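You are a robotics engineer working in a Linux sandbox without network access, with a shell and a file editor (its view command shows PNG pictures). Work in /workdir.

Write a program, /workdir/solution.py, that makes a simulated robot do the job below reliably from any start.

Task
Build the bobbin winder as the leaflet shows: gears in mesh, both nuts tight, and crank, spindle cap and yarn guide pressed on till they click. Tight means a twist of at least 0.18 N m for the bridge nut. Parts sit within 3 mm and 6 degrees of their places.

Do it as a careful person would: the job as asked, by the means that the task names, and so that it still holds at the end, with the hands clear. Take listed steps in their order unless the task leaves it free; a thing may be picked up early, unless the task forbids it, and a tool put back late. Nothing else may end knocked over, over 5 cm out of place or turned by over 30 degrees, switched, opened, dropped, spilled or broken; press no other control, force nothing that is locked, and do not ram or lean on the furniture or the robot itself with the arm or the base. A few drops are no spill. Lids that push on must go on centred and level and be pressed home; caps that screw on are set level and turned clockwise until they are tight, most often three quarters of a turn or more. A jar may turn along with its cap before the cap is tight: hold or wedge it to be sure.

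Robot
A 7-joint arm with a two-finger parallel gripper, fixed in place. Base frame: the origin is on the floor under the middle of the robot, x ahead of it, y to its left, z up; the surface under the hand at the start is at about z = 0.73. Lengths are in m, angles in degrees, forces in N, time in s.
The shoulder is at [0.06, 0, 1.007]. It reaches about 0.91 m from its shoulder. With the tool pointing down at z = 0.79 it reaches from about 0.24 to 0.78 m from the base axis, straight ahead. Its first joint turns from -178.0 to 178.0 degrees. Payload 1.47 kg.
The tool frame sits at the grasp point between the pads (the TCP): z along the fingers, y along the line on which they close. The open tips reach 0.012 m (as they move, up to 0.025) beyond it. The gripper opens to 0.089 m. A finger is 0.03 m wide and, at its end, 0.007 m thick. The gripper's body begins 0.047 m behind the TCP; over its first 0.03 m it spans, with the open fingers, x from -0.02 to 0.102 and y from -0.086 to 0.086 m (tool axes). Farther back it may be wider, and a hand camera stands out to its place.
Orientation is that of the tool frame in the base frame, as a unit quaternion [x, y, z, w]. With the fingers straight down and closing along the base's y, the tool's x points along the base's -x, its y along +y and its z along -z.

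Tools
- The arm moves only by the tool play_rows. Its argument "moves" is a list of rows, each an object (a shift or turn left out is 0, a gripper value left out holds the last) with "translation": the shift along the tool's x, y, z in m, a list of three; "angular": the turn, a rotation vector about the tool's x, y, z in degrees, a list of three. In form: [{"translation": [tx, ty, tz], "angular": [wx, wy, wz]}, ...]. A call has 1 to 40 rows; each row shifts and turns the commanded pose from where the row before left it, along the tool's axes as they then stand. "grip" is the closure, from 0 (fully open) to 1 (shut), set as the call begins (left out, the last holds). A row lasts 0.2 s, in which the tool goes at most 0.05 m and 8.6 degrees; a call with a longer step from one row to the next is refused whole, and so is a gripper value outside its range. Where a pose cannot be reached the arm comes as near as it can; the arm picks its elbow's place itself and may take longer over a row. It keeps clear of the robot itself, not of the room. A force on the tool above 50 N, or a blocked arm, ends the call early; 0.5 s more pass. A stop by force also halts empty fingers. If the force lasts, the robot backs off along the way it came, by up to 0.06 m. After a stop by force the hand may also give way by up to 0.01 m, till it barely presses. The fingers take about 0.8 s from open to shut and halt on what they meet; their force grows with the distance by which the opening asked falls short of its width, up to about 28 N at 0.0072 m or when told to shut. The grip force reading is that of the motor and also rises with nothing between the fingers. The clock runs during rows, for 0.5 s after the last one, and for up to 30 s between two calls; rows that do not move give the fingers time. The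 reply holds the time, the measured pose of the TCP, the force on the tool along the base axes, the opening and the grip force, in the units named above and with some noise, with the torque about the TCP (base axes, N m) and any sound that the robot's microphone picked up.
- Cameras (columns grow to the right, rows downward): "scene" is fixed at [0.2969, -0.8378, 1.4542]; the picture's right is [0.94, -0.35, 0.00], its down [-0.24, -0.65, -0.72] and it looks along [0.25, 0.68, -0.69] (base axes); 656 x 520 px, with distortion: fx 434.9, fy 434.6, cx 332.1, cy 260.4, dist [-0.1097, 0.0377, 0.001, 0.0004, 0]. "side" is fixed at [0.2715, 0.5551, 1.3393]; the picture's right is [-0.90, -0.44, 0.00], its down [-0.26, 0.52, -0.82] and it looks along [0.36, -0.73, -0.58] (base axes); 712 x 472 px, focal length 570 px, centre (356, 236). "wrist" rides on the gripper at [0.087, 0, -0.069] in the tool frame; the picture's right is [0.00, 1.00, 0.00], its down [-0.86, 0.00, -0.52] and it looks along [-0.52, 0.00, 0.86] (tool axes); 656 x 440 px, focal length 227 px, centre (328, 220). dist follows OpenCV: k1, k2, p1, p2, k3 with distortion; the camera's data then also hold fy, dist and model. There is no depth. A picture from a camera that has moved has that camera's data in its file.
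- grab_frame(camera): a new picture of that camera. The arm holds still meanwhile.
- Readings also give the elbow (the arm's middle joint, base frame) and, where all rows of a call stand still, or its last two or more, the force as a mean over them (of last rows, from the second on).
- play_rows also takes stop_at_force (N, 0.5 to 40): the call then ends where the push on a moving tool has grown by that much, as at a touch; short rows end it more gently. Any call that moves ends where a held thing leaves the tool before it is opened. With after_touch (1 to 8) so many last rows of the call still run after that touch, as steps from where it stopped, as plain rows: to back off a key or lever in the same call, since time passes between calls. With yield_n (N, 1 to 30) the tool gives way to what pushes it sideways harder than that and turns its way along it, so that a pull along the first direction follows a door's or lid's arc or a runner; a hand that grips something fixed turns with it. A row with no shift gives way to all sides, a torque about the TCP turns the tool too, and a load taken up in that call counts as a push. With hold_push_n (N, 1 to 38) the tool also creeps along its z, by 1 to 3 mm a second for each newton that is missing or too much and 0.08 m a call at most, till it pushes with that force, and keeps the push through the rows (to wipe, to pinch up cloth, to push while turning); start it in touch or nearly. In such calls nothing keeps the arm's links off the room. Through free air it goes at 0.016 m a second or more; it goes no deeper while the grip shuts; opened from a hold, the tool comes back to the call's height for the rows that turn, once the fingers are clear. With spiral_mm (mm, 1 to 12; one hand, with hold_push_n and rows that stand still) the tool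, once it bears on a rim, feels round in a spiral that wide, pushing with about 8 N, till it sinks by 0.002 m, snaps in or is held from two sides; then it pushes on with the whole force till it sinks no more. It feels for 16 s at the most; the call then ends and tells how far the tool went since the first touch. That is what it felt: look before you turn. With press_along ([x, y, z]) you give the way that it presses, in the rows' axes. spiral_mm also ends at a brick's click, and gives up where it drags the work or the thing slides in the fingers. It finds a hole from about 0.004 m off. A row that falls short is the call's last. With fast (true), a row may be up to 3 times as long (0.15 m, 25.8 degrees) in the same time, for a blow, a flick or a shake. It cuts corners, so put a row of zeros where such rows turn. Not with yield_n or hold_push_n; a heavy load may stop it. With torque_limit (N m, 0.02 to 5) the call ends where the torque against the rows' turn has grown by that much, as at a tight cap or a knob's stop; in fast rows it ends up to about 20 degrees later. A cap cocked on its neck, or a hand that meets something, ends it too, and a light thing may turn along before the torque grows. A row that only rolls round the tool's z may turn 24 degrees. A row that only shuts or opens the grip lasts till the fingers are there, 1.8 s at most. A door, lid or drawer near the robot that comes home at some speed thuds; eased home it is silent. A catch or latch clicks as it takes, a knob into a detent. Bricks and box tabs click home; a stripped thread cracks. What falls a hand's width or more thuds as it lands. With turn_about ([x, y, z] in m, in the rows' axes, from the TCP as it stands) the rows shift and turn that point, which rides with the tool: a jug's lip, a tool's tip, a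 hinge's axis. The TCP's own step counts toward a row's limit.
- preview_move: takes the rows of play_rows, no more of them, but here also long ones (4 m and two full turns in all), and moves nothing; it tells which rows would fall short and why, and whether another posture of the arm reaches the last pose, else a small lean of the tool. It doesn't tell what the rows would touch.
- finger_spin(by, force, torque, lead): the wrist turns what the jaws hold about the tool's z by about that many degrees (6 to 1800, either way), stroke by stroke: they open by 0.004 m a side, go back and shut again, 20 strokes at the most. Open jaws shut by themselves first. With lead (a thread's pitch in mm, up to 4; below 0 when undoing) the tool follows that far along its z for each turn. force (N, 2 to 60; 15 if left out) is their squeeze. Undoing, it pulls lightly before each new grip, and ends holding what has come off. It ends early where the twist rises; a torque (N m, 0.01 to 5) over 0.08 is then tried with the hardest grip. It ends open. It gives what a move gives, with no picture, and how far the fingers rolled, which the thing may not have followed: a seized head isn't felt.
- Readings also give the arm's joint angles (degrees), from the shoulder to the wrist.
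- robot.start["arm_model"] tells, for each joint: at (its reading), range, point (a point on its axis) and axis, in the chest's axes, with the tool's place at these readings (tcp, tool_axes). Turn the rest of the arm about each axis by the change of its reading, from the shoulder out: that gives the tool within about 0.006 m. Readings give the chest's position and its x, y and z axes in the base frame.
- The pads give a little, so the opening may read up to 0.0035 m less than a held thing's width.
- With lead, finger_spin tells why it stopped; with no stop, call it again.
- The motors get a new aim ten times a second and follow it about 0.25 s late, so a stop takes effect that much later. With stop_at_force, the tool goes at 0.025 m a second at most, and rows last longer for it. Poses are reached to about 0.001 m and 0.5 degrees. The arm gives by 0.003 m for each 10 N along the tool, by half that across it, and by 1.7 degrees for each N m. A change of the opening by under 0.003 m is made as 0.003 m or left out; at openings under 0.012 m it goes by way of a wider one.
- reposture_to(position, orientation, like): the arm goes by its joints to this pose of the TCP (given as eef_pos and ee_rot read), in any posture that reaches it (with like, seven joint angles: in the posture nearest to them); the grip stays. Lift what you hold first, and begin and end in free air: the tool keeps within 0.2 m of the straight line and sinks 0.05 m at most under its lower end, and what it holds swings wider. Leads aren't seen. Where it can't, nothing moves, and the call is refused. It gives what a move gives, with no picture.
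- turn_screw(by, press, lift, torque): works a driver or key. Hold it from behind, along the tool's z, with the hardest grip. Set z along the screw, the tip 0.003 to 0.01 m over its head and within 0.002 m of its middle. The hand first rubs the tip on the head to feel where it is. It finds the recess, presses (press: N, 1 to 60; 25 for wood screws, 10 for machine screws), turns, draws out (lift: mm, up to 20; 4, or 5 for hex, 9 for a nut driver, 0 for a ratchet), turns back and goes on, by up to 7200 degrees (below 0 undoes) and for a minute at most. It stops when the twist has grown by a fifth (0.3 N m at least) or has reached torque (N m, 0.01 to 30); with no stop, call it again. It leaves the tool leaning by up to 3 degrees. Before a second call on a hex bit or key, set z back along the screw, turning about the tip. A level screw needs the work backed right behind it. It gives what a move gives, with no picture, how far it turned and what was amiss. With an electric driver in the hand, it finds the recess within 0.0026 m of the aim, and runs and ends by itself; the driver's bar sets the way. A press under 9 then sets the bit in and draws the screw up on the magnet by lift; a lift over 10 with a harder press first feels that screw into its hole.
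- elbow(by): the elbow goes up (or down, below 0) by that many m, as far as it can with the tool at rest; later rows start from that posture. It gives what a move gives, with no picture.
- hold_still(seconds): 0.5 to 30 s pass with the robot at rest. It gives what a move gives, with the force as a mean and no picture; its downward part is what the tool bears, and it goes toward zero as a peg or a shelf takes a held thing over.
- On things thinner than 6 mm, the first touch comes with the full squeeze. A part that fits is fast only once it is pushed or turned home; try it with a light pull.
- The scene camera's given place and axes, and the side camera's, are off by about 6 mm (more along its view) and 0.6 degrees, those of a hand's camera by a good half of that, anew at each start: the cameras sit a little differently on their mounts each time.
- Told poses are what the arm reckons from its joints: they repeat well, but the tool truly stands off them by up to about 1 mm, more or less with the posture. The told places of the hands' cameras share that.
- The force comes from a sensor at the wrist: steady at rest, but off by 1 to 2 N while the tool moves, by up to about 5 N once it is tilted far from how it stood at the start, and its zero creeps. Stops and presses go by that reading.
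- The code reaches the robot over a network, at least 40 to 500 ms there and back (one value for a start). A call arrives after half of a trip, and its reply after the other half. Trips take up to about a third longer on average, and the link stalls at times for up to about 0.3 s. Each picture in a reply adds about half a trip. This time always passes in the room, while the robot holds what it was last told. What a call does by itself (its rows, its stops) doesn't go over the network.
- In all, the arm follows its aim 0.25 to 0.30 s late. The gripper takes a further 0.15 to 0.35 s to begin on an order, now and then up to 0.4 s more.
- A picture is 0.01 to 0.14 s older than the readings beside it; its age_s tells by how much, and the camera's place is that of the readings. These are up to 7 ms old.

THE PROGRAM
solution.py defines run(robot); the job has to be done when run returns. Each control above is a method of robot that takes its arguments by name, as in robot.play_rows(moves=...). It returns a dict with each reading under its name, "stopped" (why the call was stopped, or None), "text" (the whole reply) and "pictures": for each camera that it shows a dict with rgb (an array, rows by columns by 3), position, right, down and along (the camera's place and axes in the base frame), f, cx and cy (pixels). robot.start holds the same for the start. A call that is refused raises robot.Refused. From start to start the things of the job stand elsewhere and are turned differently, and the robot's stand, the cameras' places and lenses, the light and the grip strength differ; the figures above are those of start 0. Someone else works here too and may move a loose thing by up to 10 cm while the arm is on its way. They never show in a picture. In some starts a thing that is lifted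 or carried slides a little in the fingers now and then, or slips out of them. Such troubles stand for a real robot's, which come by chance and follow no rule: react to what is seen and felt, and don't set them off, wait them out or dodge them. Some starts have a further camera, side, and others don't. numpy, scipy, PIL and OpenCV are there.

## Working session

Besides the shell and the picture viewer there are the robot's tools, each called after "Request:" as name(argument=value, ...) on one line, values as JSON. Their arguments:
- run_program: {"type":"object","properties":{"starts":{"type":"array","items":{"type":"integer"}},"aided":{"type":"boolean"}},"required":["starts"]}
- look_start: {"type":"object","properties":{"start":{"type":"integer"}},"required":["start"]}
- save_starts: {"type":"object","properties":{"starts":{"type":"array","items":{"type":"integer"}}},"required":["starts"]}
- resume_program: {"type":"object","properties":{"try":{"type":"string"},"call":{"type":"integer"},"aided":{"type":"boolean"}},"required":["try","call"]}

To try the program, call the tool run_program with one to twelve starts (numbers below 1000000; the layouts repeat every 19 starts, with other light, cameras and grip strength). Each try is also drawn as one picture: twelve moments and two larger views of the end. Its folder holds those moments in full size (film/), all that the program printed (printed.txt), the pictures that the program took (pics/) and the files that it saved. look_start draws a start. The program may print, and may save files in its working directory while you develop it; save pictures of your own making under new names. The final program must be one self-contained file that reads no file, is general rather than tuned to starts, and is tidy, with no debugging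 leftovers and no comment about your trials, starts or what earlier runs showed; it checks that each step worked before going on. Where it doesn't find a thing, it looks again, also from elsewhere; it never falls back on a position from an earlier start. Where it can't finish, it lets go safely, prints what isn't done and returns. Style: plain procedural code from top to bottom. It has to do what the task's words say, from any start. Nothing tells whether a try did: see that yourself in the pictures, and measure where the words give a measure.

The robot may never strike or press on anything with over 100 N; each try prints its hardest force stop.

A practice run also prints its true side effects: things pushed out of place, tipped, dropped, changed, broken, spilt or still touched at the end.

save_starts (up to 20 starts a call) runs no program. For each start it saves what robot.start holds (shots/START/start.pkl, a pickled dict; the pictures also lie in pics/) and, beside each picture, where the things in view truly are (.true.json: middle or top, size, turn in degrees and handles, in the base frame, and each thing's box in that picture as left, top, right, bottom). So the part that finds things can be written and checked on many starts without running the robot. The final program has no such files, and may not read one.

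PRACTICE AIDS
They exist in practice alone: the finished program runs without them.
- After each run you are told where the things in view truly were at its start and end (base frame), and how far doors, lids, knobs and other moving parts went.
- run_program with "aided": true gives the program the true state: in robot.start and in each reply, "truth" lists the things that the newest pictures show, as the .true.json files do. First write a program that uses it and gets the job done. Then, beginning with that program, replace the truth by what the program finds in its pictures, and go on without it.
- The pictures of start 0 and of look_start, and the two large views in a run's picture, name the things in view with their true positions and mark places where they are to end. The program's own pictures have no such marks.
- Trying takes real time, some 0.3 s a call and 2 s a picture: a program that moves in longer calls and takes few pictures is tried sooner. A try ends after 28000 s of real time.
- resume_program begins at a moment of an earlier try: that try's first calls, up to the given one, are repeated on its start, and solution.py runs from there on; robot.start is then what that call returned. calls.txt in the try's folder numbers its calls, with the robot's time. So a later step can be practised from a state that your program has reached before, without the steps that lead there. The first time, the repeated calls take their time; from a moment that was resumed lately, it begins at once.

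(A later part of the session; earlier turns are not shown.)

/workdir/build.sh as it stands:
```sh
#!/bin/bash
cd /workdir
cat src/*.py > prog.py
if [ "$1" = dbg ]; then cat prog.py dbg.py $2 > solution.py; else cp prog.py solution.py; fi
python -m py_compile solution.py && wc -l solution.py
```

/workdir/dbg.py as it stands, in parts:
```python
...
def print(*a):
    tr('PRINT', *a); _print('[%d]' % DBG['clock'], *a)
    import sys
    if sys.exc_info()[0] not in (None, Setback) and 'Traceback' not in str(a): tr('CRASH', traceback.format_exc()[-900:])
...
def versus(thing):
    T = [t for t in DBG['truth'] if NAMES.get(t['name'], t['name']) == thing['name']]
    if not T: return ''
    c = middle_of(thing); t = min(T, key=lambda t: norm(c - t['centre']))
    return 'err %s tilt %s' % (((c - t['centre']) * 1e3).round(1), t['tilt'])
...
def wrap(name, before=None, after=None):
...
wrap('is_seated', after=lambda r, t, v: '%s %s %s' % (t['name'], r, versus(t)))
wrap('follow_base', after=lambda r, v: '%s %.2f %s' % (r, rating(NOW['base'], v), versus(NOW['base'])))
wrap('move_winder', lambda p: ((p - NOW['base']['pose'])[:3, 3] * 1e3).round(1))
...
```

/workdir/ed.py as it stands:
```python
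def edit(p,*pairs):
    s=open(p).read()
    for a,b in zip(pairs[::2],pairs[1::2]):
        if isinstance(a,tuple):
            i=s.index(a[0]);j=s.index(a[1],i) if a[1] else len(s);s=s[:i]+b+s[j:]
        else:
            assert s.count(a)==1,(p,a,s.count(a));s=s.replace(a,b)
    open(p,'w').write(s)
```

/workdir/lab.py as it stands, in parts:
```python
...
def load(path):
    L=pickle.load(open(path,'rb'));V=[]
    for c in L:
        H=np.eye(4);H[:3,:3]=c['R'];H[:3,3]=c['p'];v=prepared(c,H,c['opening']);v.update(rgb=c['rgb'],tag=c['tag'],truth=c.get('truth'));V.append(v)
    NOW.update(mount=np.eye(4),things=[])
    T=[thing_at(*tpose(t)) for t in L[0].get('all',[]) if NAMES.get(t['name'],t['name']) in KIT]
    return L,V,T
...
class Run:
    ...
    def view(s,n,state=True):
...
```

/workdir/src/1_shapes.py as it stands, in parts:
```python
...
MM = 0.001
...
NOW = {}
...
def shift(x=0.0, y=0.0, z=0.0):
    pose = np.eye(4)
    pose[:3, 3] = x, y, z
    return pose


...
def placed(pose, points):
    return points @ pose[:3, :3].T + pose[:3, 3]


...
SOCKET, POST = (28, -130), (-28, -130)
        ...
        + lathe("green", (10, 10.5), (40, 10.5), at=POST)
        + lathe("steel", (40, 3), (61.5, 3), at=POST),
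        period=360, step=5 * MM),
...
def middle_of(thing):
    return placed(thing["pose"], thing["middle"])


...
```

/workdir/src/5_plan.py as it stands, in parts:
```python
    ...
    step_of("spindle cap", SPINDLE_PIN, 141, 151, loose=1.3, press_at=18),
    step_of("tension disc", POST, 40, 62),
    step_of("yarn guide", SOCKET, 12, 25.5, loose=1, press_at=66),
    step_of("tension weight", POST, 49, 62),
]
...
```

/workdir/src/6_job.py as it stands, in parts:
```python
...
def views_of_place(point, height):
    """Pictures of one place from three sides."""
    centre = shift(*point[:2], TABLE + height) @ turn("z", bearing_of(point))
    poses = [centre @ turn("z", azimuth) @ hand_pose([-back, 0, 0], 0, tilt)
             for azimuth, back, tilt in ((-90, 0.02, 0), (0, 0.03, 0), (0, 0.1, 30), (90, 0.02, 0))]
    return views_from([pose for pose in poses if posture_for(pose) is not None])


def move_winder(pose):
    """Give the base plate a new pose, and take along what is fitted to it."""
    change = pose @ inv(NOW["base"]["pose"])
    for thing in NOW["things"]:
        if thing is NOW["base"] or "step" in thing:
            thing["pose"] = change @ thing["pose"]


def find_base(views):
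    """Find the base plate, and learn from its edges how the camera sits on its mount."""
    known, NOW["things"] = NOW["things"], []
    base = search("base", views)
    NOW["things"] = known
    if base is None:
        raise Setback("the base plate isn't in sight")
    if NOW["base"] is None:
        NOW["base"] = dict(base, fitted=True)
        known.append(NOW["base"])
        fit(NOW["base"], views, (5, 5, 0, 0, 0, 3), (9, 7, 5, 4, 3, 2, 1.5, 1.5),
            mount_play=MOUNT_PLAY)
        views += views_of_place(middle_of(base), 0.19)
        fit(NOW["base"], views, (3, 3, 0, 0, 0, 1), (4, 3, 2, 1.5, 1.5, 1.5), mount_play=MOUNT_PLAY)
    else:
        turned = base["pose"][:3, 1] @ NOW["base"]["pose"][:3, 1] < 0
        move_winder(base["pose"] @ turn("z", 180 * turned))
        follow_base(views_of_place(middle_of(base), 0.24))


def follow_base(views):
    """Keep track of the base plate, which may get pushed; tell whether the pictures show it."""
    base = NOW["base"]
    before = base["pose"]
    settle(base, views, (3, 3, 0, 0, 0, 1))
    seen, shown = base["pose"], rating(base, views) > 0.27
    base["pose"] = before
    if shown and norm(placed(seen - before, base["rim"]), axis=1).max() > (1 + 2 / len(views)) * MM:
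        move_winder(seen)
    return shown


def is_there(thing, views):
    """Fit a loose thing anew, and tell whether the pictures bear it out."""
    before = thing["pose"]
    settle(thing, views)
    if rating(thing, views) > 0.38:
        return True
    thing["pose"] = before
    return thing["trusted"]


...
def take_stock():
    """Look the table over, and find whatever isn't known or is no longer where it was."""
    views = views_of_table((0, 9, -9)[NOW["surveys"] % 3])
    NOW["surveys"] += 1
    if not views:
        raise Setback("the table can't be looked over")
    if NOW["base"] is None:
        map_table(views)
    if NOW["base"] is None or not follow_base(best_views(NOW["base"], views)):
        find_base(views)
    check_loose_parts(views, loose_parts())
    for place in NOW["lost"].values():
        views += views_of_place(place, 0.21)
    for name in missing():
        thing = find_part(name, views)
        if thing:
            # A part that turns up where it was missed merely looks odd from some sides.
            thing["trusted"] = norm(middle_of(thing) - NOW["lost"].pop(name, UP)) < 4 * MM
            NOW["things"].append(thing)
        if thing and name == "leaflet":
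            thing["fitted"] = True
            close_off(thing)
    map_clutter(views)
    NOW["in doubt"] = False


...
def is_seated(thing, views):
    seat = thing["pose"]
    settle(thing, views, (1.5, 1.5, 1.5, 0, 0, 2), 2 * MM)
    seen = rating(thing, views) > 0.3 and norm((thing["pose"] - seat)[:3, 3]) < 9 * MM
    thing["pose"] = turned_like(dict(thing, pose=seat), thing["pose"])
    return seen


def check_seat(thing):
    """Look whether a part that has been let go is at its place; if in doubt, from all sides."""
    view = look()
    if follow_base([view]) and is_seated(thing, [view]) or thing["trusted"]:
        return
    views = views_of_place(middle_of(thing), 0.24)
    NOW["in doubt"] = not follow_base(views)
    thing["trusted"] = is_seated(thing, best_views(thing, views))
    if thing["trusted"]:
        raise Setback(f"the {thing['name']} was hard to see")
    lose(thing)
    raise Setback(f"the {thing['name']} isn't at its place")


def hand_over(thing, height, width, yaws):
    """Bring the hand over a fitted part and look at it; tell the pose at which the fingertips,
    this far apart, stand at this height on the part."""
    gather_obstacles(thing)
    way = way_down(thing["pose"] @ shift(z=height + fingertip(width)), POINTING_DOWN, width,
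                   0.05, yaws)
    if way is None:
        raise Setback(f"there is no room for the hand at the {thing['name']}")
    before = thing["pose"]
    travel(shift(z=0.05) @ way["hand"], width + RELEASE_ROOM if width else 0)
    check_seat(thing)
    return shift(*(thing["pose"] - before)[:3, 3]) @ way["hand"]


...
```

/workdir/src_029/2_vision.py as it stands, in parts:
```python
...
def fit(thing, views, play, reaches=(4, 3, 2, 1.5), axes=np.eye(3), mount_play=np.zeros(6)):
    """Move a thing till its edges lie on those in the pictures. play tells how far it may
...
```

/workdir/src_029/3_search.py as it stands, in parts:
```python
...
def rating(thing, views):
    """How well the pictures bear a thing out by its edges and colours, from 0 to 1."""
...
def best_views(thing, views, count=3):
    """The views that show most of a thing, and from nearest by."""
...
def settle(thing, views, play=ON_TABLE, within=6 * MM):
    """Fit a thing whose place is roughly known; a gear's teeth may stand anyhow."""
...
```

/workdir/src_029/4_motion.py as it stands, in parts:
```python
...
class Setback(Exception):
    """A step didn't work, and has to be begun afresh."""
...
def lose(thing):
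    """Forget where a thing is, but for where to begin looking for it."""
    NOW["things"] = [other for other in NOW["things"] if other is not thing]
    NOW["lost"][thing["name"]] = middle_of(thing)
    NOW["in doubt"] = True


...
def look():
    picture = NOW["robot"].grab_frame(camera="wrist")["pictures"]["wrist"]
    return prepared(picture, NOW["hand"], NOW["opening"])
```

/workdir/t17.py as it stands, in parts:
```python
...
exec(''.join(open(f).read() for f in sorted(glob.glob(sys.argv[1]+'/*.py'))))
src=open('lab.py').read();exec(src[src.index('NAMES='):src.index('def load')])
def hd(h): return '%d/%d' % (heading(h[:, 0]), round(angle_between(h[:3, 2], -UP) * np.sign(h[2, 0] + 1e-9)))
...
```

View /workdir/v/a.png

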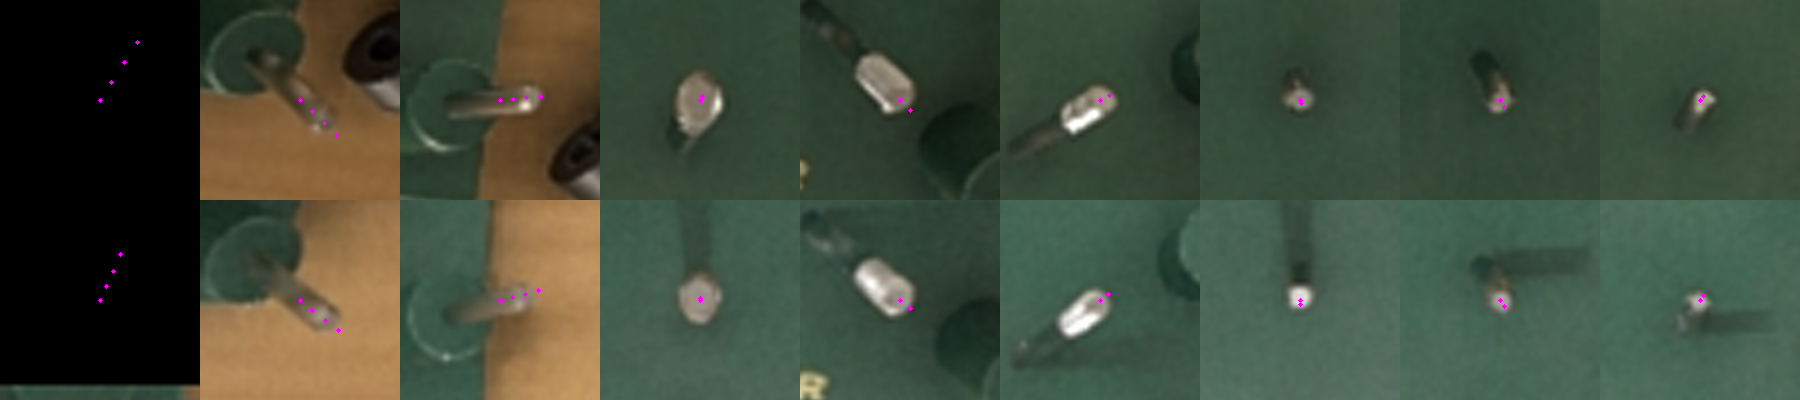

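```bash
cd /workdir && export OMP_NUM_THREADS=1 OPENBLAS_NUM_THREADS=1 && python - <<'E'
from ed import edit
edit('src/1_shapes.py','(40, 3), (61.5, 3), at=POST','(40, 3), (71.5, 3), at=POST')
edit('src/5_plan.py','POST, 40, 62)','POST, 40, 72)','POST, 49, 62)','POST, 49, 72)')
E
cat > t24.py <<'E'
# base tracking statistics
from t15 import *
res=[]
for d in sorted(glob.glob('runs/02[48]_*'))[int(sys.argv[1])::2]:
    try: R=Run(d)
    except Exception as e: continue
    if len(R.V)<60 or '028_start57' in d: continue
    L=open(d+'/trace.txt').read().split('\n');R.view(R.V[15]['n']);B0=NOW['base']['pose'];ns=[];step=''
    for l in L:
        if 'DO_STEP' in l and '->' not in l: step=l.split('DO_STEP')[1].strip()
        if 'LOOK' in l: ns.append(int(l.split()[0]))
        elif 'FOLLOW_BASE' in l and ns:
            V=[R.view(n) for n in ns[-9:]];kind={1:'one'}.get(len(V),'four' if len(V)<=5 else 'survey');ns=[]
            if kind=='four': V=V[-4:]
            base=NOW['base'];row=[]
            if kind=='survey': V=best_views(base,V)
            for off in ((0,0),(2,0),(0,2),(-3,0),(0,-3),(5,0),(0,5)):
                P=shift(*np.array(off)*MM)@B0;move_winder(P);r0=rating(base,V)
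                fit(base,V,(1,1,0,0,0,.3),(2,1.5,1.5));d1=norm(placed(base['pose']-P,base['rim']),axis=1).max()/MM;r1=rating(base,V);base['pose']=P
                settle(base,V,(3,3,0,0,0,1));r2=rating(base,V);d2=norm(placed(base['pose']-P,base['rim']),axis=1).max()/MM;e2=norm(placed(base['pose']-B0,base['rim']),axis=1).max()/MM;base['pose']=P
                row.append((r0,r1,d1,r2,d2,e2))
            res.append((d,step,kind,np.array(row)))
        elif any(k in l for k in ('IS_THERE','THREAD_ON','LET_GO','TIGHTEN','PRESS_HOME','PRINT','FEEL_WAY','SEARCH','IS_SEATED')): ns=[]
pickle.dump(res,open('v/st%s.pkl'%sys.argv[1],'wb'))
E
time (python t24.py 0 & python t24.py 1; wait); cat > t25.py <<'E'
import pickle,numpy as np
np.set_printoptions(precision=2,suppress=True,linewidth=200)
res=pickle.load(open('v/st0.pkl','rb'))+pickle.load(open('v/st1.pkl','rb'))
for kind in ('one','survey','four'):
    A=np.array([r[3] for r in res if r[2]==kind]);print(kind,len(A))
    for k,off in enumerate(((0,0),(2,0),(0,2),(-3,0),(0,-3),(5,0),(0,5))):
        q=lambda x:np.percentile(x,[0,10,50,90,98,100])
        print(' ',off,'r0',q(A[:,k,0]),'gain',q(A[:,k,3]-A[:,k,0]),'d2',q(A[:,k,4]).round(1),'e2',q(A[:,k,5]).round(1)[2:])
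E
python t25.py
```

```text
one 241
  (0, 0) r0 [0.48 0.58 0.65 0.71 0.74 0.77] gain [-0.05  0.    0.02  0.07  0.14  0.27] d2 [0.1 0.4 0.9 2.1 2.9 5.7] e2 [0.9 2.1 2.9 5.7]
  (2, 0) r0 [0.33 0.43 0.52 0.59 0.64 0.67] gain [0.01 0.09 0.16 0.23 0.31 0.42] d2 [1.1 1.7 2.4 3.6 5.  6.6] e2 [0.9 2.1 3.  5.8]
  (0, 2) r0 [0.41 0.49 0.55 0.62 0.66 0.72] gain [-0.01  0.06  0.12  0.18  0.25  0.34] d2 [1.5 2.  2.5 3.3 4.  4.4] e2 [0.9 2.1 3.1 5.7]
  (-3, 0) r0 [0.25 0.34 0.42 0.53 0.6  0.69] gain [0.   0.16 0.25 0.32 0.39 0.47] d2 [0.3 2.6 3.3 4.1 5.7 7.2] e2 [0.9 2.1 3.2 5.8]
  (0, -3) r0 [0.37 0.47 0.54 0.61 0.67 0.69] gain [0.02 0.06 0.13 0.23 0.29 0.38] d2 [1.2 2.4 3.  3.7 4.4 8.6] e2 [0.9 2.1 2.9 5.7]
  (5, 0) r0 [0.26 0.36 0.44 0.49 0.52 0.54] gain [0.1  0.18 0.25 0.32 0.35 0.4 ] d2 [4.1 4.7 5.4 6.6 7.7 8.2] e2 [0.9 2.1 3.  5.8]
  (0, 5) r0 [0.37 0.44 0.51 0.57 0.62 0.69] gain [0.04 0.09 0.17 0.23 0.3  0.37] d2 [1.4 4.9 5.4 6.1 6.8 7.4] e2 [0.9 2.1 3.1 5.7]
survey 107
  (0, 0) r0 [0.57 0.62 0.65 0.74 0.78 0.79] gain [-0.01 -0.    0.01  0.03  0.04  0.05] d2 [0.1 0.3 1.  2.2 2.9 3. ] e2 [1.  2.2 2.9 3. ]
  (2, 0) r0 [0.49 0.52 0.57 0.64 0.67 0.67] gain [0.   0.03 0.1  0.17 0.19 0.19] d2 [0.3 1.4 2.3 3.1 3.4 3.4] e2 [1.  2.2 2.9 3. ]
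  (0, 2) r0 [0.54 0.57 0.6  0.65 0.68 0.69] gain [-0.    0.03  0.07  0.1   0.12  0.14] d2 [1.4 1.9 2.4 3.3 3.7 4.2] e2 [1.  2.2 2.9 3. ]
  (-3, 0) r0 [0.37 0.44 0.49 0.54 0.55 0.57] gain [0.08 0.13 0.19 0.24 0.26 0.27] d2 [2.4 2.8 3.3 5.2 5.7 5.9] e2 [1.  2.2 2.8 3. ]
  (0, -3) r0 [0.48 0.52 0.56 0.62 0.65 0.66] gain [0.06 0.08 0.11 0.14 0.15 0.15] d2 [2.1 2.8 3.3 3.9 4.3 4.9] e2 [1.  2.2 2.9 3. ]
  (5, 0) r0 [0.4  0.42 0.45 0.48 0.5  0.51] gain [0.11 0.18 0.22 0.28 0.3  0.3 ] d2 [3.2 4.3 5.3 6.1 6.3 6.4] e2 [1.  2.2 2.9 3. ]
  (0, 5) r0 [0.48 0.51 0.54 0.58 0.6  0.61] gain [0.04 0.1  0.13 0.18 0.19 0.2 ] d2 [4.4 4.8 5.3 6.  6.4 6.8] e2 [1.  2.2 2.9 3. ]
four 6
  (0, 0) r0 [0.63 0.65 0.69 0.71 0.72 0.72] gain [-0.    0.    0.01  0.01  0.02  0.02] d2 [0.6 0.6 0.9 1.2 1.2 1.2] e2 [0.9 1.2 1.2 1.2]
  (2, 0) r0 [0.47 0.47 0.49 0.52 0.55 0.55] gain [0.07 0.14 0.22 0.24 0.24 0.24] d2 [2.2 2.4 2.8 3.  3.  3.1] e2 [0.9 1.2 1.2 1.2]
  (0, 2) r0 [0.59 0.61 0.63 0.64 0.65 0.65] gain [0.03 0.04 0.07 0.09 0.09 0.09] d2 [2.1 2.2 2.6 2.9 2.9 2.9] e2 [0.9 1.2 1.2 1.2]
  (-3, 0) r0 [0.42 0.42 0.43 0.46 0.47 0.47] gain [0.19 0.21 0.26 0.31 0.31 0.31] d2 [2.8 3.  3.3 3.4 3.4 3.4] e2 [0.9 1.2 1.2 1.2]
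  (0, -3) r0 [0.53 0.55 0.61 0.63 0.63 0.63] gain [0.09 0.09 0.1  0.1  0.11 0.11] d2 [2.6 2.7 2.9 3.2 3.2 3.3] e2 [1.  1.2 1.2 1.2]
  (5, 0) r0 [0.41 0.42 0.43 0.45 0.46 0.47] gain [0.16 0.21 0.28 0.3  0.3  0.3 ] d2 [5.4 5.5 5.7 6.  6.  6. ] e2 [1.  1.2 1.2 1.2]
  (0, 5) r0 [0.56 0.57 0.59 0.6  0.6  0.6 ] gain [0.06 0.08 0.12 0.13 0.13 0.13] d2 [5.1 5.2 5.6 5.9 5.9 5.9] e2 [0.9 1.2 1.2 1.2]
real	2m59.336s
user	5m45.814s
sys	0m2.304s
```

```bash
cd /workdir && export OMP_NUM_THREADS=1 OPENBLAS_NUM_THREADS=1 && python - <<'E'
from ed import edit
edit('src/6_job.py',
'''        follow_base(views_of_place(middle_of(base), 0.24))
''','''        follow_base()
''',
('def follow_base(views):','def is_there('),
'''def base_as_seen(views):
    """The base plate's pose in these pictures, or None if they don't show it there, and how much
    better than the known pose that suits them."""
    base = NOW["base"]
    known, before = base["pose"], rating(base, views)
    settle(base, views, (3, 3, 0, 0, 0, 1))
    seen, after = base["pose"], rating(base, views)
    base["pose"] = known
    return seen if after > 0.27 else None, after - before


def base_stays(views):
    """Whether pictures that weren't taken for it give no sign that the base plate was pushed."""
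    seen, gain = base_as_seen(views)
    return seen is not None and gain < 0.09


def follow_base():
    """Look at the base plate from three sides and mend its pose; tell whether it is in sight."""
    seen, gain = base_as_seen(views_of_place(middle_of(NOW["base"]), 0.24))
    if seen is not None and gain > 0.035:
        move_winder(seen)
    return seen is not None


''',
'''    if NOW["base"] is None or not follow_base(best_views(NOW["base"], views)):
''','''    if NOW["base"] is None or not (base_stays(best_views(NOW["base"], views)) or follow_base()):
''',
('def check_seat(thing):','def hand_over('),
'''def check_seat(thing):
    """Look whether a part that has been let go is at its place; if in doubt, from all sides."""
    if thing["trusted"]:
        thing["trusted"] = False
        return
    view = look()
    seated = is_seated(thing, [view])
    if seated and base_stays([view]):
        return
    NOW["in doubt"] = not follow_base()
    if seated or is_seated(thing, best_views(thing, views_of_place(middle_of(thing), 0.24))):
        thing["trusted"] = True
        raise Setback(f"the {thing['name']} needed a second look")
    lose(thing)
    raise Setback(f"the {thing['name']} isn't at its place")


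''')
edit('dbg.py',"wrap('follow_base', after=lambda r, v: '%s %.2f %s' % (r, rating(NOW['base'], v), versus(NOW['base'])))",
"wrap('follow_base', after=lambda r: '%s %s' % (r, versus(NOW['base'])))\nwrap('base_as_seen', after=lambda r, v: '%s gain %.2f %s' % (r[0] is not None, r[1], versus(NOW['base'])))")
E
grep -n "turned_like\|trusted" src/*.py
```

```text
src/1_shapes.py:281:    return dict(KIT[name], name=name, pose=pose, fitted=False, trusted=False, awkward=False,
src/5_plan.py:80:def turned_like(thing, earlier):
src/6_job.py:98:    return thing["trusted"]
src/6_job.py:164:            thing["trusted"] = norm(middle_of(thing) - NOW["lost"].pop(name, UP)) < 4 * MM
src/6_job.py:267:        planned, hand = hand, turned_like(thing, grasp["twin"]) @ grasp["tool"]
src/6_job.py:416:    thing["pose"] = turned_like(dict(thing, pose=seat), thing["pose"])
src/6_job.py:422:    if thing["trusted"]:
src/6_job.py:423:        thing["trusted"] = False
src/6_job.py:431:        thing["trusted"] = True
src/6_job.py:534:    seat = turned_like(dict(thing, pose=shift(z=step["loose"]) @ place_of(step)), thing["pose"])
src/6_job.py:535:    thing.update(pose=seat, fitted=True, trusted=False, step=step)
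```

```bash
cd /workdir && export OMP_NUM_THREADS=1 OPENBLAS_NUM_THREADS=1 && sed -i "s/^src=open('lab.py').read();exec/NOW['lost']={}\nsrc=open('lab.py').read();exec/" t17.py && cat > lint.py <<'E'
import ast,builtins,sys,re
src=open('prog.py').read();T=ast.parse(src)
top=set(dir(builtins))
for n in T.body:
    if isinstance(n,(ast.FunctionDef,ast.ClassDef)): top.add(n.name)
    elif isinstance(n,(ast.Import,ast.ImportFrom)): top|={a.asname or a.name for a in n.names}
    else: top|={x.id for x in ast.walk(n) if isinstance(x,ast.Name) and isinstance(x.ctx,ast.Store)}
used={x.id for x in ast.walk(T) if isinstance(x,ast.Name) and isinstance(x.ctx,ast.Load)}
print('unused top',sorted(top-used-set(dir(builtins))))
for n in T.body:
    if isinstance(n,ast.FunctionDef):
        st={x.id for x in ast.walk(n) if isinstance(x,ast.Name) and isinstance(x.ctx,ast.Store)}|{x.arg for x in ast.walk(n) if isinstance(x,ast.arg)}|{x.name for x in ast.walk(n) if isinstance(x,(ast.FunctionDef,ast.ExceptHandler)) and x is not n}
        ld={x.id for x in ast.walk(n) if isinstance(x,ast.Name) and isinstance(x.ctx,ast.Load)}
        if ld-st-top: print(n.name,'undefined',ld-st-top)
        if st-ld-{'_',None}: print(n.name,'unused',st-ld-{'_',None})
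        if (st&top)-set(dir(builtins)): print(n.name,'shadows',(st&top)-set(dir(builtins)))
print('long',[i+1 for i,l in enumerate(src.split('\n')) if len(l)>100])
E
./build.sh dbg && python lint.py && time (python t17.py src 0 2 & python t17.py src 1 2; wait)
```

```text
2021 solution.py
unused top ['run']
shift shadows {'z', 'y'}
spaced shadows {'step', 'count'}
lathe shadows {'at'}
slab shadows {'z', 'y'}
bore shadows {'z', 'radius', 'at'}
wheel shadows {'k', 'count'}
washer shadows {'radius'}
circle shadows {'z', 'radius', 'at', 'step'}
line shadows {'step'}
sharp_edges shadows {'z', 'piece', 'step', 'r'}
skin_of shadows {'z', 'step', 'r', 'k', 'piece', 'radius'}
blocked shadows {'z', 'radius'}
drawing shadows {'piece', 'step'}
edges_in shadows {'z', 'r'}
nearest_edges shadows {'k', 'reach'}
fit shadows {'play', 'reach', 'step'}
likely_poses shadows {'z', 'look', 'step'}
rating shadows {'count'}
best_views shadows {'k', 'count'}
snap_to_edges unused {'mark'}
settle shadows {'play'}
search shadows {'play'}
posture_for shadows {'roll', 'step'}
between shadows {'step'}
move shadows {'step', 'count'}
feel_way shadows {'step'}
grip_between shadows {'closing'}
bridge_grips shadows {'y'}
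pad_places shadows {'z', 'k'}
grasps_of shadows {'roll', 'y'}
way_down shadows {'roll'}
free_spots shadows {'radius'}
grasp_to_fit shadows {'step'}
grasp_to_move shadows {'step'}
way_to_push shadows {'y'}
step_of shadows {'let_go', 'at'}
place_of shadows {'step'}
way_in shadows {'step'}
views_of_table shadows {'radius'}
first_grasp shadows {'step'}
choose_part shadows {'step'}
rolling shadows {'count'}
thread_on shadows {'step'}
free_roll shadows {'step'}
tighten shadows {'step'}
put_in_place shadows {'step'}
do_step shadows {'step'}
run shadows {'step'}
long []
0 spind:7@4/35>-29/35 brid@-95/0 crank:65@-68/0>15/0 crank:65@15/-35>-55/55 yarn@-76/45
1 brid@-89/0 nut:26@-21/35>-59/35 crank:65@-110/55>-85/-35 bobbi:40@-37/35>-105/35 yarn@-57/-35
3 space:18@34/15>30/15 brid@94/0 crank:65@-20/0>-120/0 crank:65@-120/55>-55/-35 tensi:32@-19/15>-45/15 yarn :16@-15/45>29/45 yarn@-150/45
5 doubl:18@145/-55>89/-55 space:18@44/35>44/35 brid@-93/0 crank:65@-55/15>0/15 crank:65@0/55>-40/-35 yarn@-5/-45
2 no base
4 brid@83/0 nut:26@-48/45>-45/45 crank:65@-68/0>-120/0 crank:65@-120/-35>-40/55 bobbi:40@-50/35>-105/35 tensi:32@-32/35>-45/35 yarn :16@-40/15>-15/15 yarn@-15/45
6 no base
8 space:18@29/15>29/15 brid@82/0 crank:65@-55/25>-30/25 crank:65@-30/-35>-25/55 spind:22@-34/15>-45/15 tensi:32@-21/25>-90/25 yarn :16@-11/0>-105/0 yarn@75/45
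7 spind:7@32/45>59/45 brid@93/0 crank:65@60/55>-40/-35 yarn :16@17/0>45/0 yarn@-135/45 tensi:24@-27/25>0/25
10 brid@86/0 crank:65@-100/25>-14/25 crank:65@-14/-35>-55/55 bobbi:40@-30/25>-74/25 yarn@66/45
12 no base
14 brid@72/0 crank:16@24/15>29/15 crank:65@-60/-35>-10/55 yarn :16@-24/0>-105/0 yarn@75/55
9 spind:7@21/45>59/45 brid@-98/0 crank:65@-79/55>-100/-35 yarn :16@-18/0>-30/0 yarn@-30/-35
16 no base
18 large:17@30/15>30/15 brid@76/0 crank:16@10/0>-45/0 crank:65@44/55>-85/-35 drive:30@25/45>-29/45 yarn@-25/-35
11 large:17@26/35>44/35 space:18@40/25>75/25 brid@84/0 crank:65@-16/0>45/0 crank:65@45/-35>49/55 spind:22@-28/35>-29/35 yarn :66@25/0>-30/0 yarn@59/55
13 spind:7@18/15>30/15 brid@90/0 crank:65@-106/0>-45/0 crank:65@-45/55>-85/-35 tensi:32@-22/35>-29/35 yarn@77/55
15 doubl:18@-174/-55>-45/-55 brid@88/0 nut:26@-23/35>-45/35 crank:65@31/-35>-25/55 bobbi:40@-24/15>-45/15 yarn :16@-60/-15>44/-15 yarn@44/55
17 no base
real	3m21.826s
user	5m32.170s
sys	0m1.177s
```

Request:
run_program(starts=[102,107,109,113,101,112,100,111], aided=true)

```text
start 102: the program ran to its end; ended at 1488 s after 691 calls; force stops 0; side effects: none; picture: runs/030_start102/film.png
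truly, at the start (base frame, m): spindle gear middle [0.787, 0.47, 0.8], turned 137.0 degrees; double gear middle [0.64, 0.337, 0.748], turned 9.0 degrees; large gear middle [0.431, 0.323, 0.768], turned -98.0 degrees; spacer middle [0.561, 0.401, 0.749], turned -4.0 degrees; spacer middle [0.705, 0.24, 0.749], turned -167.0 degrees; bridge middle [0.673, 0.046, 0.735], turned -87.0 degrees; drive collar middle [0.636, -0.178, 0.736], turned 50.0 degrees; wooden bobbin middle [0.645, -0.3, 0.763], turned -23.0 degrees; tension disc middle [0.413, -0.174, 0.734], turned -2.0 degrees; tension weight middle [0.718, -0.41, 0.739], turned 152.0 degrees; bridge nut middle [0.724, -0.115, 0.736], turned -68.0 degrees; bridge nut middle [0.523, -0.316, 0.736], turned 23.0 degrees; crank middle [0.539, -0.147, 0.741], turned -30.0 degrees; spindle cap middle [0.416, -0.027, 0.739], turned 96.0 degrees; yarn guide middle [0.592, -0.235, 0.738], turned -73.0 degrees; winder base middle [0.563, 0.06, 0.766], turned -90.0 degrees
truly, at the end (base frame, m): spindle gear middle [0.563, 0.02, 0.81], turned 100.0 degrees; double gear middle [0.563, 0.072, 0.758], turned -12.0 degrees; large gear middle [0.563, 0.132, 0.778], turned -125.0 degrees; spacer middle [0.563, -0.022, 0.759], turned 10.0 degrees; spacer middle [0.562, 0.195, 0.759], turned -92.0 degrees; bridge middle [0.563, 0.087, 0.783], turned -90.0 degrees; drive collar middle [0.563, 0.02, 0.798], turned 67.0 degrees; wooden bobbin middle [0.563, 0.019, 0.837], turned 8.0 degrees; tension disc middle [0.534, -0.07, 0.774], turned 28.0 degrees; tension weight middle [0.535, -0.07, 0.788], turned 137.0 degrees; bridge nut middle [0.562, 0.195, 0.794], turned -52.0 degrees; bridge nut middle [0.562, -0.022, 0.794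], turned -85.0 degrees; crank middle [0.562, 0.112, 0.826], turned -92.0 degrees; spindle cap middle [0.563, 0.02, 0.88], turned 101.0 degrees; yarn guide middle [0.59, -0.07, 0.775], turned -71.0 degrees; winder base middle [0.562, 0.06, 0.766], turned -90.0 degrees
truly, parts that move: light switch rocker turns from -7 (shut) to 7 (open) degrees: 7 at the start, 7 to 7 on the way, 7 at the end
[1379] Beginning again: the yarn guide needed a second look.
[1488] The bobbin winder is built.

start 107: the program ran to its end; ended at 1447 s after 813 calls; force stops 0; side effects: none; picture: runs/030_start107/film.png
truly, at the start (base frame, m): spindle gear middle [0.639, 0.303, 0.8], turned 89.0 degrees; double gear middle [0.711, 0.135, 0.748], turned 149.0 degrees; large gear middle [0.756, 0.317, 0.768], turned 123.0 degrees; spacer middle [0.606, 0.387, 0.749], turned 125.0 degrees; spacer middle [0.476, 0.285, 0.749], turned 59.0 degrees; bridge middle [0.743, -0.146, 0.735], turned -75.0 degrees; drive collar middle [0.593, -0.321, 0.736], turned -5.0 degrees; wooden bobbin middle [0.818, -0.356, 0.763], turned 121.0 degrees; tension disc middle [0.537, -0.343, 0.734], turned -143.0 degrees; tension weight middle [0.439, -0.354, 0.739], turned 113.0 degrees; bridge nut middle [0.528, -0.255, 0.736], turned 84.0 degrees; bridge nut middle [0.5, -0.154, 0.736], turned 85.0 degrees; crank middle [0.559, -0.53, 0.741], turned -86.0 degrees; spindle cap middle [0.589, -0.417, 0.739], turned 157.0 degrees; yarn guide middle [0.682, -0.351, 0.738], turned -133.0 degrees
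truly, at the end (base frame, m): spindle gear middle [0.612, -0.13, 0.81], turned 33.0 degrees; double gear middle [0.612, -0.078, 0.758], turned 125.0 degrees; large gear middle [0.612, -0.018, 0.778], turned 68.0 degrees; spacer middle [0.612, -0.171, 0.759], turned 170.0 degrees; spacer middle [0.612, 0.045, 0.759], turned 119.0 degrees; bridge middle [0.611, -0.064, 0.783], turned -90.0 degrees; drive collar middle [0.612, -0.13, 0.798], turned 6.0 degrees; wooden bobbin middle [0.613, -0.13, 0.837], turned 135.0 degrees; tension disc middle [0.585, -0.22, 0.774], turned 171.0 degrees; tension weight middle [0.585, -0.22, 0.788], turned 143.0 degrees; bridge nut middle [0.612, -0.172, 0.794], turned -31.0 degrees; bridge nut middle [0.612, 0.045, 0.794], turned 29.0 degrees; crank middle [0.613, -0.038, 0.826], turned -90.0 degrees; spindle cap middle [0.612, -0.13, 0.88], turned -173.0 degrees; yarn guide middle [0.64, -0.22, 0.775], turned -93.0 degrees; winder base middle [0.612, -0.09, 0.766], turned -90.0 degrees
[315] Beginning again: something is no longer where it was.
[485] Beginning again: the nut needed a second look.
[1256] Beginning again: the tension disc needed a second look.
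[1383] Beginning again: the yarn guide needed a second look.
[1446] The bobbin winder is built.

start 109: the program ran to its end; ended at 1304 s after 720 calls; force stops 0; side effects: none; picture: runs/030_start109/film.png
truly, at the start (base frame, m): spindle gear middle [0.446, 0.381, 0.8], turned 62.0 degrees; double gear middle [0.425, 0.467, 0.748], turned -176.0 degrees; large gear middle [0.41, 0.255, 0.768], turned 92.0 degrees; spacer middle [0.548, 0.491, 0.749], turned -163.0 degrees; spacer middle [0.58, 0.417, 0.749], turned -88.0 degrees; bridge middle [0.692, 0.243, 0.735], turned -108.0 degrees; drive collar middle [0.596, -0.065, 0.736], turned -32.0 degrees; wooden bobbin middle [0.74, -0.079, 0.763], turned 134.0 degrees; tension disc middle [0.454, 0.168, 0.734], turned 19.0 degrees; tension weight middle [0.757, -0.149, 0.739], turned 115.0 degrees; bridge nut middle [0.472, -0.087, 0.736], turned 108.0 degrees; bridge nut middle [0.483, -0.145, 0.736], turned -139.0 degrees; crank middle [0.847, -0.117, 0.741], turned 24.0 degrees; spindle cap middle [0.436, 0.063, 0.739], turned -162.0 degrees; yarn guide middle [0.543, -0.268, 0.738], turned -114.0 degrees
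truly, at the end (base frame, m): spindle gear middle [0.563, 0.17, 0.81], turned 26.0 degrees; double gear middle [0.562, 0.222, 0.758], turned 176.0 degrees; large gear middle [0.563, 0.282, 0.778], turned 91.0 degrees; spacer middle [0.563, 0.128, 0.759], turned -147.0 degrees; spacer middle [0.563, 0.345, 0.759], turned -44.0 degrees; bridge middle [0.562, 0.236, 0.783], turned -90.0 degrees; drive collar middle [0.563, 0.17, 0.798], turned 68.0 degrees; wooden bobbin middle [0.563, 0.17, 0.837], turned 149.0 degrees; tension disc middle [0.535, 0.08, 0.774], turned -10.0 degrees; tension weight middle [0.535, 0.08, 0.788], turned -155.0 degrees; bridge nut middle [0.562, 0.345, 0.794], turned -158.0 degrees; bridge nut middle [0.563, 0.128, 0.794], turned 2.0 degrees; crank middle [0.563, 0.262, 0.826], turned -89.0 degrees; spindle cap middle [0.563, 0.17, 0.88], turned -162.0 degrees; yarn guide middle [0.591, 0.08, 0.775], turned -19.0 degrees; winder base middle [0.563, 0.21, 0.766], turned -90.0 degrees
truly, parts that move: light switch rocker turns from -7 (shut) to 7 (open) degrees: 7 at the start, 7 to 7 on the way, 7 at the end
[951] Beginning again: something is no longer where it was.
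[1304] The bobbin winder is built.

start 113: the program ran to its end; ended at 1399 s after 711 calls; force stops 0; side effects: none; picture: runs/030_start113/film.png
truly, at the start (base frame, m): spindle gear middle [0.529, 0.341, 0.8], turned -65.0 degrees; double gear middle [0.285, 0.246, 0.748], turned -25.0 degrees; large gear middle [0.684, 0.411, 0.769], turned 31.0 degrees; spacer middle [0.388, 0.236, 0.749], turned -99.0 degrees; spacer middle [0.647, 0.301, 0.749], turned 2.0 degrees; bridge middle [0.689, 0.129, 0.735], turned -104.0 degrees; drive collar middle [0.827, -0.209, 0.736], turned -109.0 degrees; wooden bobbin middle [0.607, -0.349, 0.763], turned 59.0 degrees; tension disc middle [0.679, -0.26, 0.734], turned 6.0 degrees; tension weight middle [0.612, -0.257, 0.739], turned -24.0 degrees; bridge nut middle [0.527, -0.29, 0.736], turned 177.0 degrees; bridge nut middle [0.587, -0.193, 0.736], turned -126.0 degrees; crank middle [0.505, -0.385, 0.741], turned 10.0 degrees; spindle cap middle [0.398, -0.177, 0.739], turned -13.0 degrees; yarn guide middle [0.509, -0.168, 0.738], turned -116.0 degrees; winder base middle [0.563, 0.06, 0.766], turned -90.0 degrees
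truly, at the end (base frame, m): spindle gear middle [0.563, 0.02, 0.81], turned -109.0 degrees; double gear middle [0.563, 0.072, 0.758], turned -72.0 degrees; large gear middle [0.563, 0.132, 0.778], turned 15.0 degrees; spacer middle [0.563, -0.021, 0.759], turned -68.0 degrees; spacer middle [0.563, 0.195, 0.759], turned 62.0 degrees; bridge middle [0.563, 0.087, 0.783], turned -90.0 degrees; drive collar middle [0.564, 0.02, 0.798], turned -113.0 degrees; wooden bobbin middle [0.564, 0.019, 0.837], turned 82.0 degrees; tension disc middle [0.535, -0.07, 0.774], turned 96.0 degrees; tension weight middle [0.536, -0.07, 0.788], turned -9.0 degrees; bridge nut middle [0.563, -0.022, 0.794], turned 81.0 degrees; bridge nut middle [0.563, 0.195, 0.794], turned -168.0 degrees; crank middle [0.563, 0.112, 0.826], turned -91.0 degrees; spindle cap middle [0.563, 0.02, 0.88], turned 10.0 degrees; yarn guide middle [0.591, -0.07, 0.775], turned -93.0 degrees; winder base middle [0.563, 0.06, 0.766], turned -90.0 degrees
[601] Beginning again: the nut needed a second look.
[1329] Beginning again: the yarn guide needed a second look.
[1398] The bobbin winder is built.

start 101: the program ran to its end; ended at 1373 s after 747 calls; force stops 0; side effects: none; picture: runs/030_start101/film.png
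truly, at the start (base frame, m): spindle gear middle [0.472, 0.347, 0.8], turned -23.0 degrees; double gear middle [0.707, 0.549, 0.748], turned -97.0 degrees; large gear middle [0.424, 0.154, 0.768], turned -79.0 degrees; spacer middle [0.562, 0.455, 0.749], turned -145.0 degrees; spacer middle [0.632, 0.401, 0.749], turned -156.0 degrees; bridge middle [0.69, 0.091, 0.735], turned -72.0 degrees; drive collar middle [0.629, -0.343, 0.736], turned -95.0 degrees; wooden bobbin middle [0.561, -0.135, 0.763], turned 37.0 degrees; tension disc middle [0.549, -0.275, 0.734], turned -83.0 degrees; tension weight middle [0.625, -0.141, 0.739], turned -59.0 degrees; bridge nut middle [0.699, -0.357, 0.736], turned 75.0 degrees; bridge nut middle [0.394, -0.166, 0.736], turned -174.0 degrees; crank middle [0.466, -0.136, 0.741], turned 89.0 degrees; spindle cap middle [0.663, -0.279, 0.739], turned -135.0 degrees; yarn guide middle [0.742, -0.117, 0.738], turned -19.0 degrees; winder base middle [0.563, 0.11, 0.766], turned -90.0 degrees
truly, at the end (base frame, m): spindle gear middle [0.563, 0.07, 0.81], turned -59.0 degrees; double gear middle [0.562, 0.122, 0.758], turned 175.0 degrees; large gear middle [0.563, 0.182, 0.778], turned -88.0 degrees; spacer middle [0.562, 0.029, 0.759], turned -130.0 degrees; spacer middle [0.563, 0.246, 0.759], turned -96.0 degrees; bridge middle [0.562, 0.137, 0.783], turned -90.0 degrees; drive collar middle [0.563, 0.07, 0.798], turned -78.0 degrees; wooden bobbin middle [0.563, 0.07, 0.837], turned 67.0 degrees; tension disc middle [0.534, -0.02, 0.774], turned -69.0 degrees; tension weight middle [0.534, -0.02, 0.788], turned -43.0 degrees; bridge nut middle [0.562, 0.028, 0.794], turned 3.0 degrees; bridge nut middle [0.563, 0.245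, 0.794], turned -155.0 degrees; crank middle [0.563, 0.162, 0.826], turned -90.0 degrees; spindle cap middle [0.563, 0.07, 0.88], turned -89.0 degrees; yarn guide middle [0.59, -0.02, 0.775], turned -49.0 degrees; winder base middle [0.562, 0.11, 0.766], turned -90.0 degrees
truly, parts that move: light switch rocker turns from -7 (shut) to 7 (open) degrees: 7 at the start, 7 to 7 on the way, 7 at the end
[1043] Beginning again: something is no longer where it was.
[1373] The bobbin winder is built.

start 112: the program ran to its end; ended at 1615 s after 922 calls; force stops 0; side effects: none; picture: runs/030_start112/film.png
truly, at the start (base frame, m): spindle gear middle [0.748, 0.38, 0.8], turned 7.0 degrees; double gear middle [0.644, 0.413, 0.748], turned 101.0 degrees; large gear middle [0.414, 0.11, 0.768], turned -79.0 degrees; spacer middle [0.511, 0.227, 0.749], turned 159.0 degrees; spacer middle [0.587, 0.302, 0.749], turned 84.0 degrees; bridge middle [0.668, 0.001, 0.735], turned -94.0 degrees; drive collar middle [0.423, -0.151, 0.736], turned -175.0 degrees; wooden bobbin middle [0.446, -0.029, 0.763], turned -172.0 degrees; tension disc middle [0.393, -0.266, 0.734], turned 53.0 degrees; tension weight middle [0.651, -0.28, 0.739], turned 64.0 degrees; bridge nut middle [0.707, -0.262, 0.736], turned -47.0 degrees; bridge nut middle [0.79, -0.33, 0.736], turned -70.0 degrees; crank middle [0.726, -0.195, 0.741], turned 95.0 degrees; spindle cap middle [0.599, -0.195, 0.739], turned 128.0 degrees; yarn guide middle [0.576, -0.274, 0.738], turned -20.0 degrees; winder base middle [0.563, 0.01, 0.766], turned -90.0 degrees
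truly, at the end (base frame, m): spindle gear middle [0.562, -0.03, 0.81], turned -79.0 degrees; double gear middle [0.562, 0.022, 0.758], turned -155.0 degrees; large gear middle [0.562, 0.082, 0.778], turned -88.0 degrees; spacer middle [0.562, 0.146, 0.759], turned -141.0 degrees; spacer middle [0.561, -0.072, 0.759], turned 113.0 degrees; bridge middle [0.562, 0.037, 0.783], turned -90.0 degrees; drive collar middle [0.562, -0.03, 0.798], turned -147.0 degrees; wooden bobbin middle [0.562, -0.03, 0.837], turned 170.0 degrees; tension disc middle [0.534, -0.12, 0.774], turned 157.0 degrees; tension weight middle [0.534, -0.12, 0.788], turned 77.0 degrees; bridge nut middle [0.562, 0.145, 0.794], turned 32.0 degrees; bridge nut middle [0.562, -0.072, 0.794], turned -179.0 degrees; crank middle [0.562, 0.062, 0.826], turned -91.0 degrees; spindle cap middle [0.562, -0.03, 0.88], turned 122.0 degrees; yarn guide middle [0.59, -0.12, 0.775], turned -64.0 degrees; winder base middle [0.562, 0.01, 0.766], turned -90.0 degrees
truly, parts that move: light switch rocker turns from -7 (shut) to 7 (open) degrees: 7 at the start, 7 to 7 on the way, 7 at the end
[89] Beginning again: something is no longer where it was.
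[638] Beginning again: the nut slipped out of the fingers.
[710] Beginning again: the nut slipped out of the fingers.
[776] Beginning again: something is no longer where it was.
[922] Beginning again: the nut needed a second look.
[1492] Beginning again: the tension disc needed a second look.
[1554] Beginning again: the yarn guide needed a second look.
[1615] The bobbin winder is built.

start 100: the program ran to its end; ended at 810 s after 528 calls; force stops 0; side effects: none; picture: runs/030_start100/film.png
truly, at the start (base frame, m): spindle gear middle [0.468, 0.402, 0.8], turned -175.0 degrees; double gear middle [0.689, 0.347, 0.748], turned -155.0 degrees; large gear middle [0.427, 0.156, 0.768], turned -108.0 degrees; spacer middle [0.719, 0.191, 0.749], turned -50.0 degrees; spacer middle [0.713, 0.474, 0.749], turned -90.0 degrees; bridge middle [0.683, 0.038, 0.735], turned 87.0 degrees; drive collar middle [0.461, 0.035, 0.736], turned 7.0 degrees; wooden bobbin middle [0.632, -0.162, 0.763], turned -7.0 degrees; tension disc middle [0.518, -0.094, 0.734], turned -63.0 degrees; tension weight middle [0.47, -0.159, 0.739], turned -156.0 degrees; bridge nut middle [0.531, -0.246, 0.736], turned -28.0 degrees; bridge nut middle [0.7, -0.209, 0.736], turned 25.0 degrees; crank middle [0.733, -0.286, 0.741], turned -145.0 degrees; spindle cap middle [0.42, -0.117, 0.739], turned -35.0 degrees; yarn guide middle [0.387, -0.06, 0.738], turned -95.0 degrees; winder base middle [0.563, 0.11, 0.766], turned -90.0 degrees
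truly, at the end (base frame, m): spindle gear middle [0.468, 0.402, 0.8], turned -175.0 degrees; double gear middle [0.689, 0.347, 0.748], turned -155.0 degrees; large gear middle [0.427, 0.156, 0.768], turned -108.0 degrees; spacer middle [0.719, 0.191, 0.749], turned -50.0 degrees; spacer middle [0.713, 0.474, 0.749], turned -90.0 degrees; bridge middle [0.683, 0.038, 0.735], turned 87.0 degrees; drive collar middle [0.461, 0.035, 0.736], turned 7.0 degrees; wooden bobbin middle [0.632, -0.162, 0.763], turned -7.0 degrees; tension disc middle [0.518, -0.094, 0.734], turned -63.0 degrees; tension weight middle [0.47, -0.159, 0.739], turned -156.0 degrees; bridge nut middle [0.531, -0.246, 0.736], turned -28.0 degrees; bridge nut middle [0.7, -0.209, 0.736], turned 25.0 degrees; crank middle [0.733, -0.286, 0.741], turned -145.0 degrees; spindle cap middle [0.42, -0.117, 0.739], turned -35.0 degrees; yarn guide middle [0.387, -0.06, 0.738], turned -95.0 degrees; winder base middle [0.563, 0.11, 0.766], turned -90.0 degrees
[91] Beginning again: something is no longer where it was.
[163] Beginning again: something is no longer where it was.
[232] Beginning again: something is no longer where it was.
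[300] Beginning again: something is no longer where it was.
[369] Beginning again: something is no longer where it was.
[438] Beginning again: the double gear stands a little elsewhere.
[453] Beginning again: something is no longer where it was.
[521] Beginning again: something is no longer where it was.
[588] Beginning again: something is no longer where it was.
[658] Beginning again: something is no longer where it was.
[727] Beginning again: something is no longer where it was.
[801] Beginning again: something is no longer where it was.
[809] Not done: double gear, spindle gear, large gear, spacer, spacer, bridge, nut, nut, crank, drive collar, bobbin, spindle cap, tension disc, yarn guide, tension weight.

start 111: the program ran to its end; ended at 1685 s after 886 calls; force stops 0; side effects: none; picture: runs/030_start111/film.png
truly, at the start (base frame, m): spindle gear middle [0.653, 0.303, 0.8], turned 1.0 degrees; double gear middle [0.623, 0.227, 0.748], turned -179.0 degrees; large gear middle [0.488, 0.289, 0.768], turned -16.0 degrees; spacer middle [0.718, 0.174, 0.749], turned -142.0 degrees; spacer middle [0.658, 0.357, 0.749], turned 24.0 degrees; bridge middle [0.652, -0.013, 0.735], turned -89.0 degrees; drive collar middle [0.509, -0.392, 0.736], turned -132.0 degrees; wooden bobbin middle [0.782, -0.445, 0.763], turned 104.0 degrees; tension disc middle [0.759, -0.262, 0.734], turned -157.0 degrees; tension weight middle [0.52, -0.302, 0.739], turned 74.0 degrees; bridge nut middle [0.648, -0.324, 0.736], turned 84.0 degrees; bridge nut middle [0.345, -0.394, 0.736], turned 65.0 degrees; crank middle [0.396, -0.153, 0.741], turned 130.0 degrees; spindle cap middle [0.495, -0.252, 0.739], turned 87.0 degrees; yarn guide middle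 [0.742, -0.065, 0.738], turned 132.0 degrees; winder base middle [0.563, 0.01, 0.766], turned -90.0 degrees
truly, at the end (base frame, m): spindle gear middle [0.563, -0.03, 0.81], turned -6.0 degrees; double gear middle [0.563, 0.022, 0.758], turned 115.0 degrees; large gear middle [0.562, 0.082, 0.778], turned -27.0 degrees; spacer middle [0.561, 0.145, 0.759], turned -68.0 degrees; spacer middle [0.563, -0.072, 0.759], turned 54.0 degrees; bridge middle [0.563, 0.037, 0.783], turned -90.0 degrees; drive collar middle [0.563, -0.031, 0.798], turned -61.0 degrees; wooden bobbin middle [0.563, -0.031, 0.837], turned 149.0 degrees; tension disc middle [0.535, -0.12, 0.774], turned -112.0 degrees; tension weight middle [0.535, -0.12, 0.788], turned 118.0 degrees; bridge nut middle [0.562, 0.145, 0.794], turned 88.0 degrees; bridge nut middle [0.563, -0.072, 0.794], turned -5.0 degrees; crank middle [0.563, 0.062, 0.826], turned -89.0 degrees; spindle cap middle [0.563, -0.03, 0.88], turned 117.0 degrees; yarn guide middle [0.591, -0.12, 0.775], turned 41.0 degrees; winder base middle [0.562, 0.01, 0.766], turned -90.0 degrees
[280] Beginning again: the spacer needed a second look.
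[342] Beginning again: something is no longer where it was.
[1434] Beginning again: the yarn guide needed a second look.
[1481] Beginning again: there is no room to bring the tension weight in.
[1570] Beginning again: there is no room to bring the tension weight in.
[1684] The bobbin winder is built.
```

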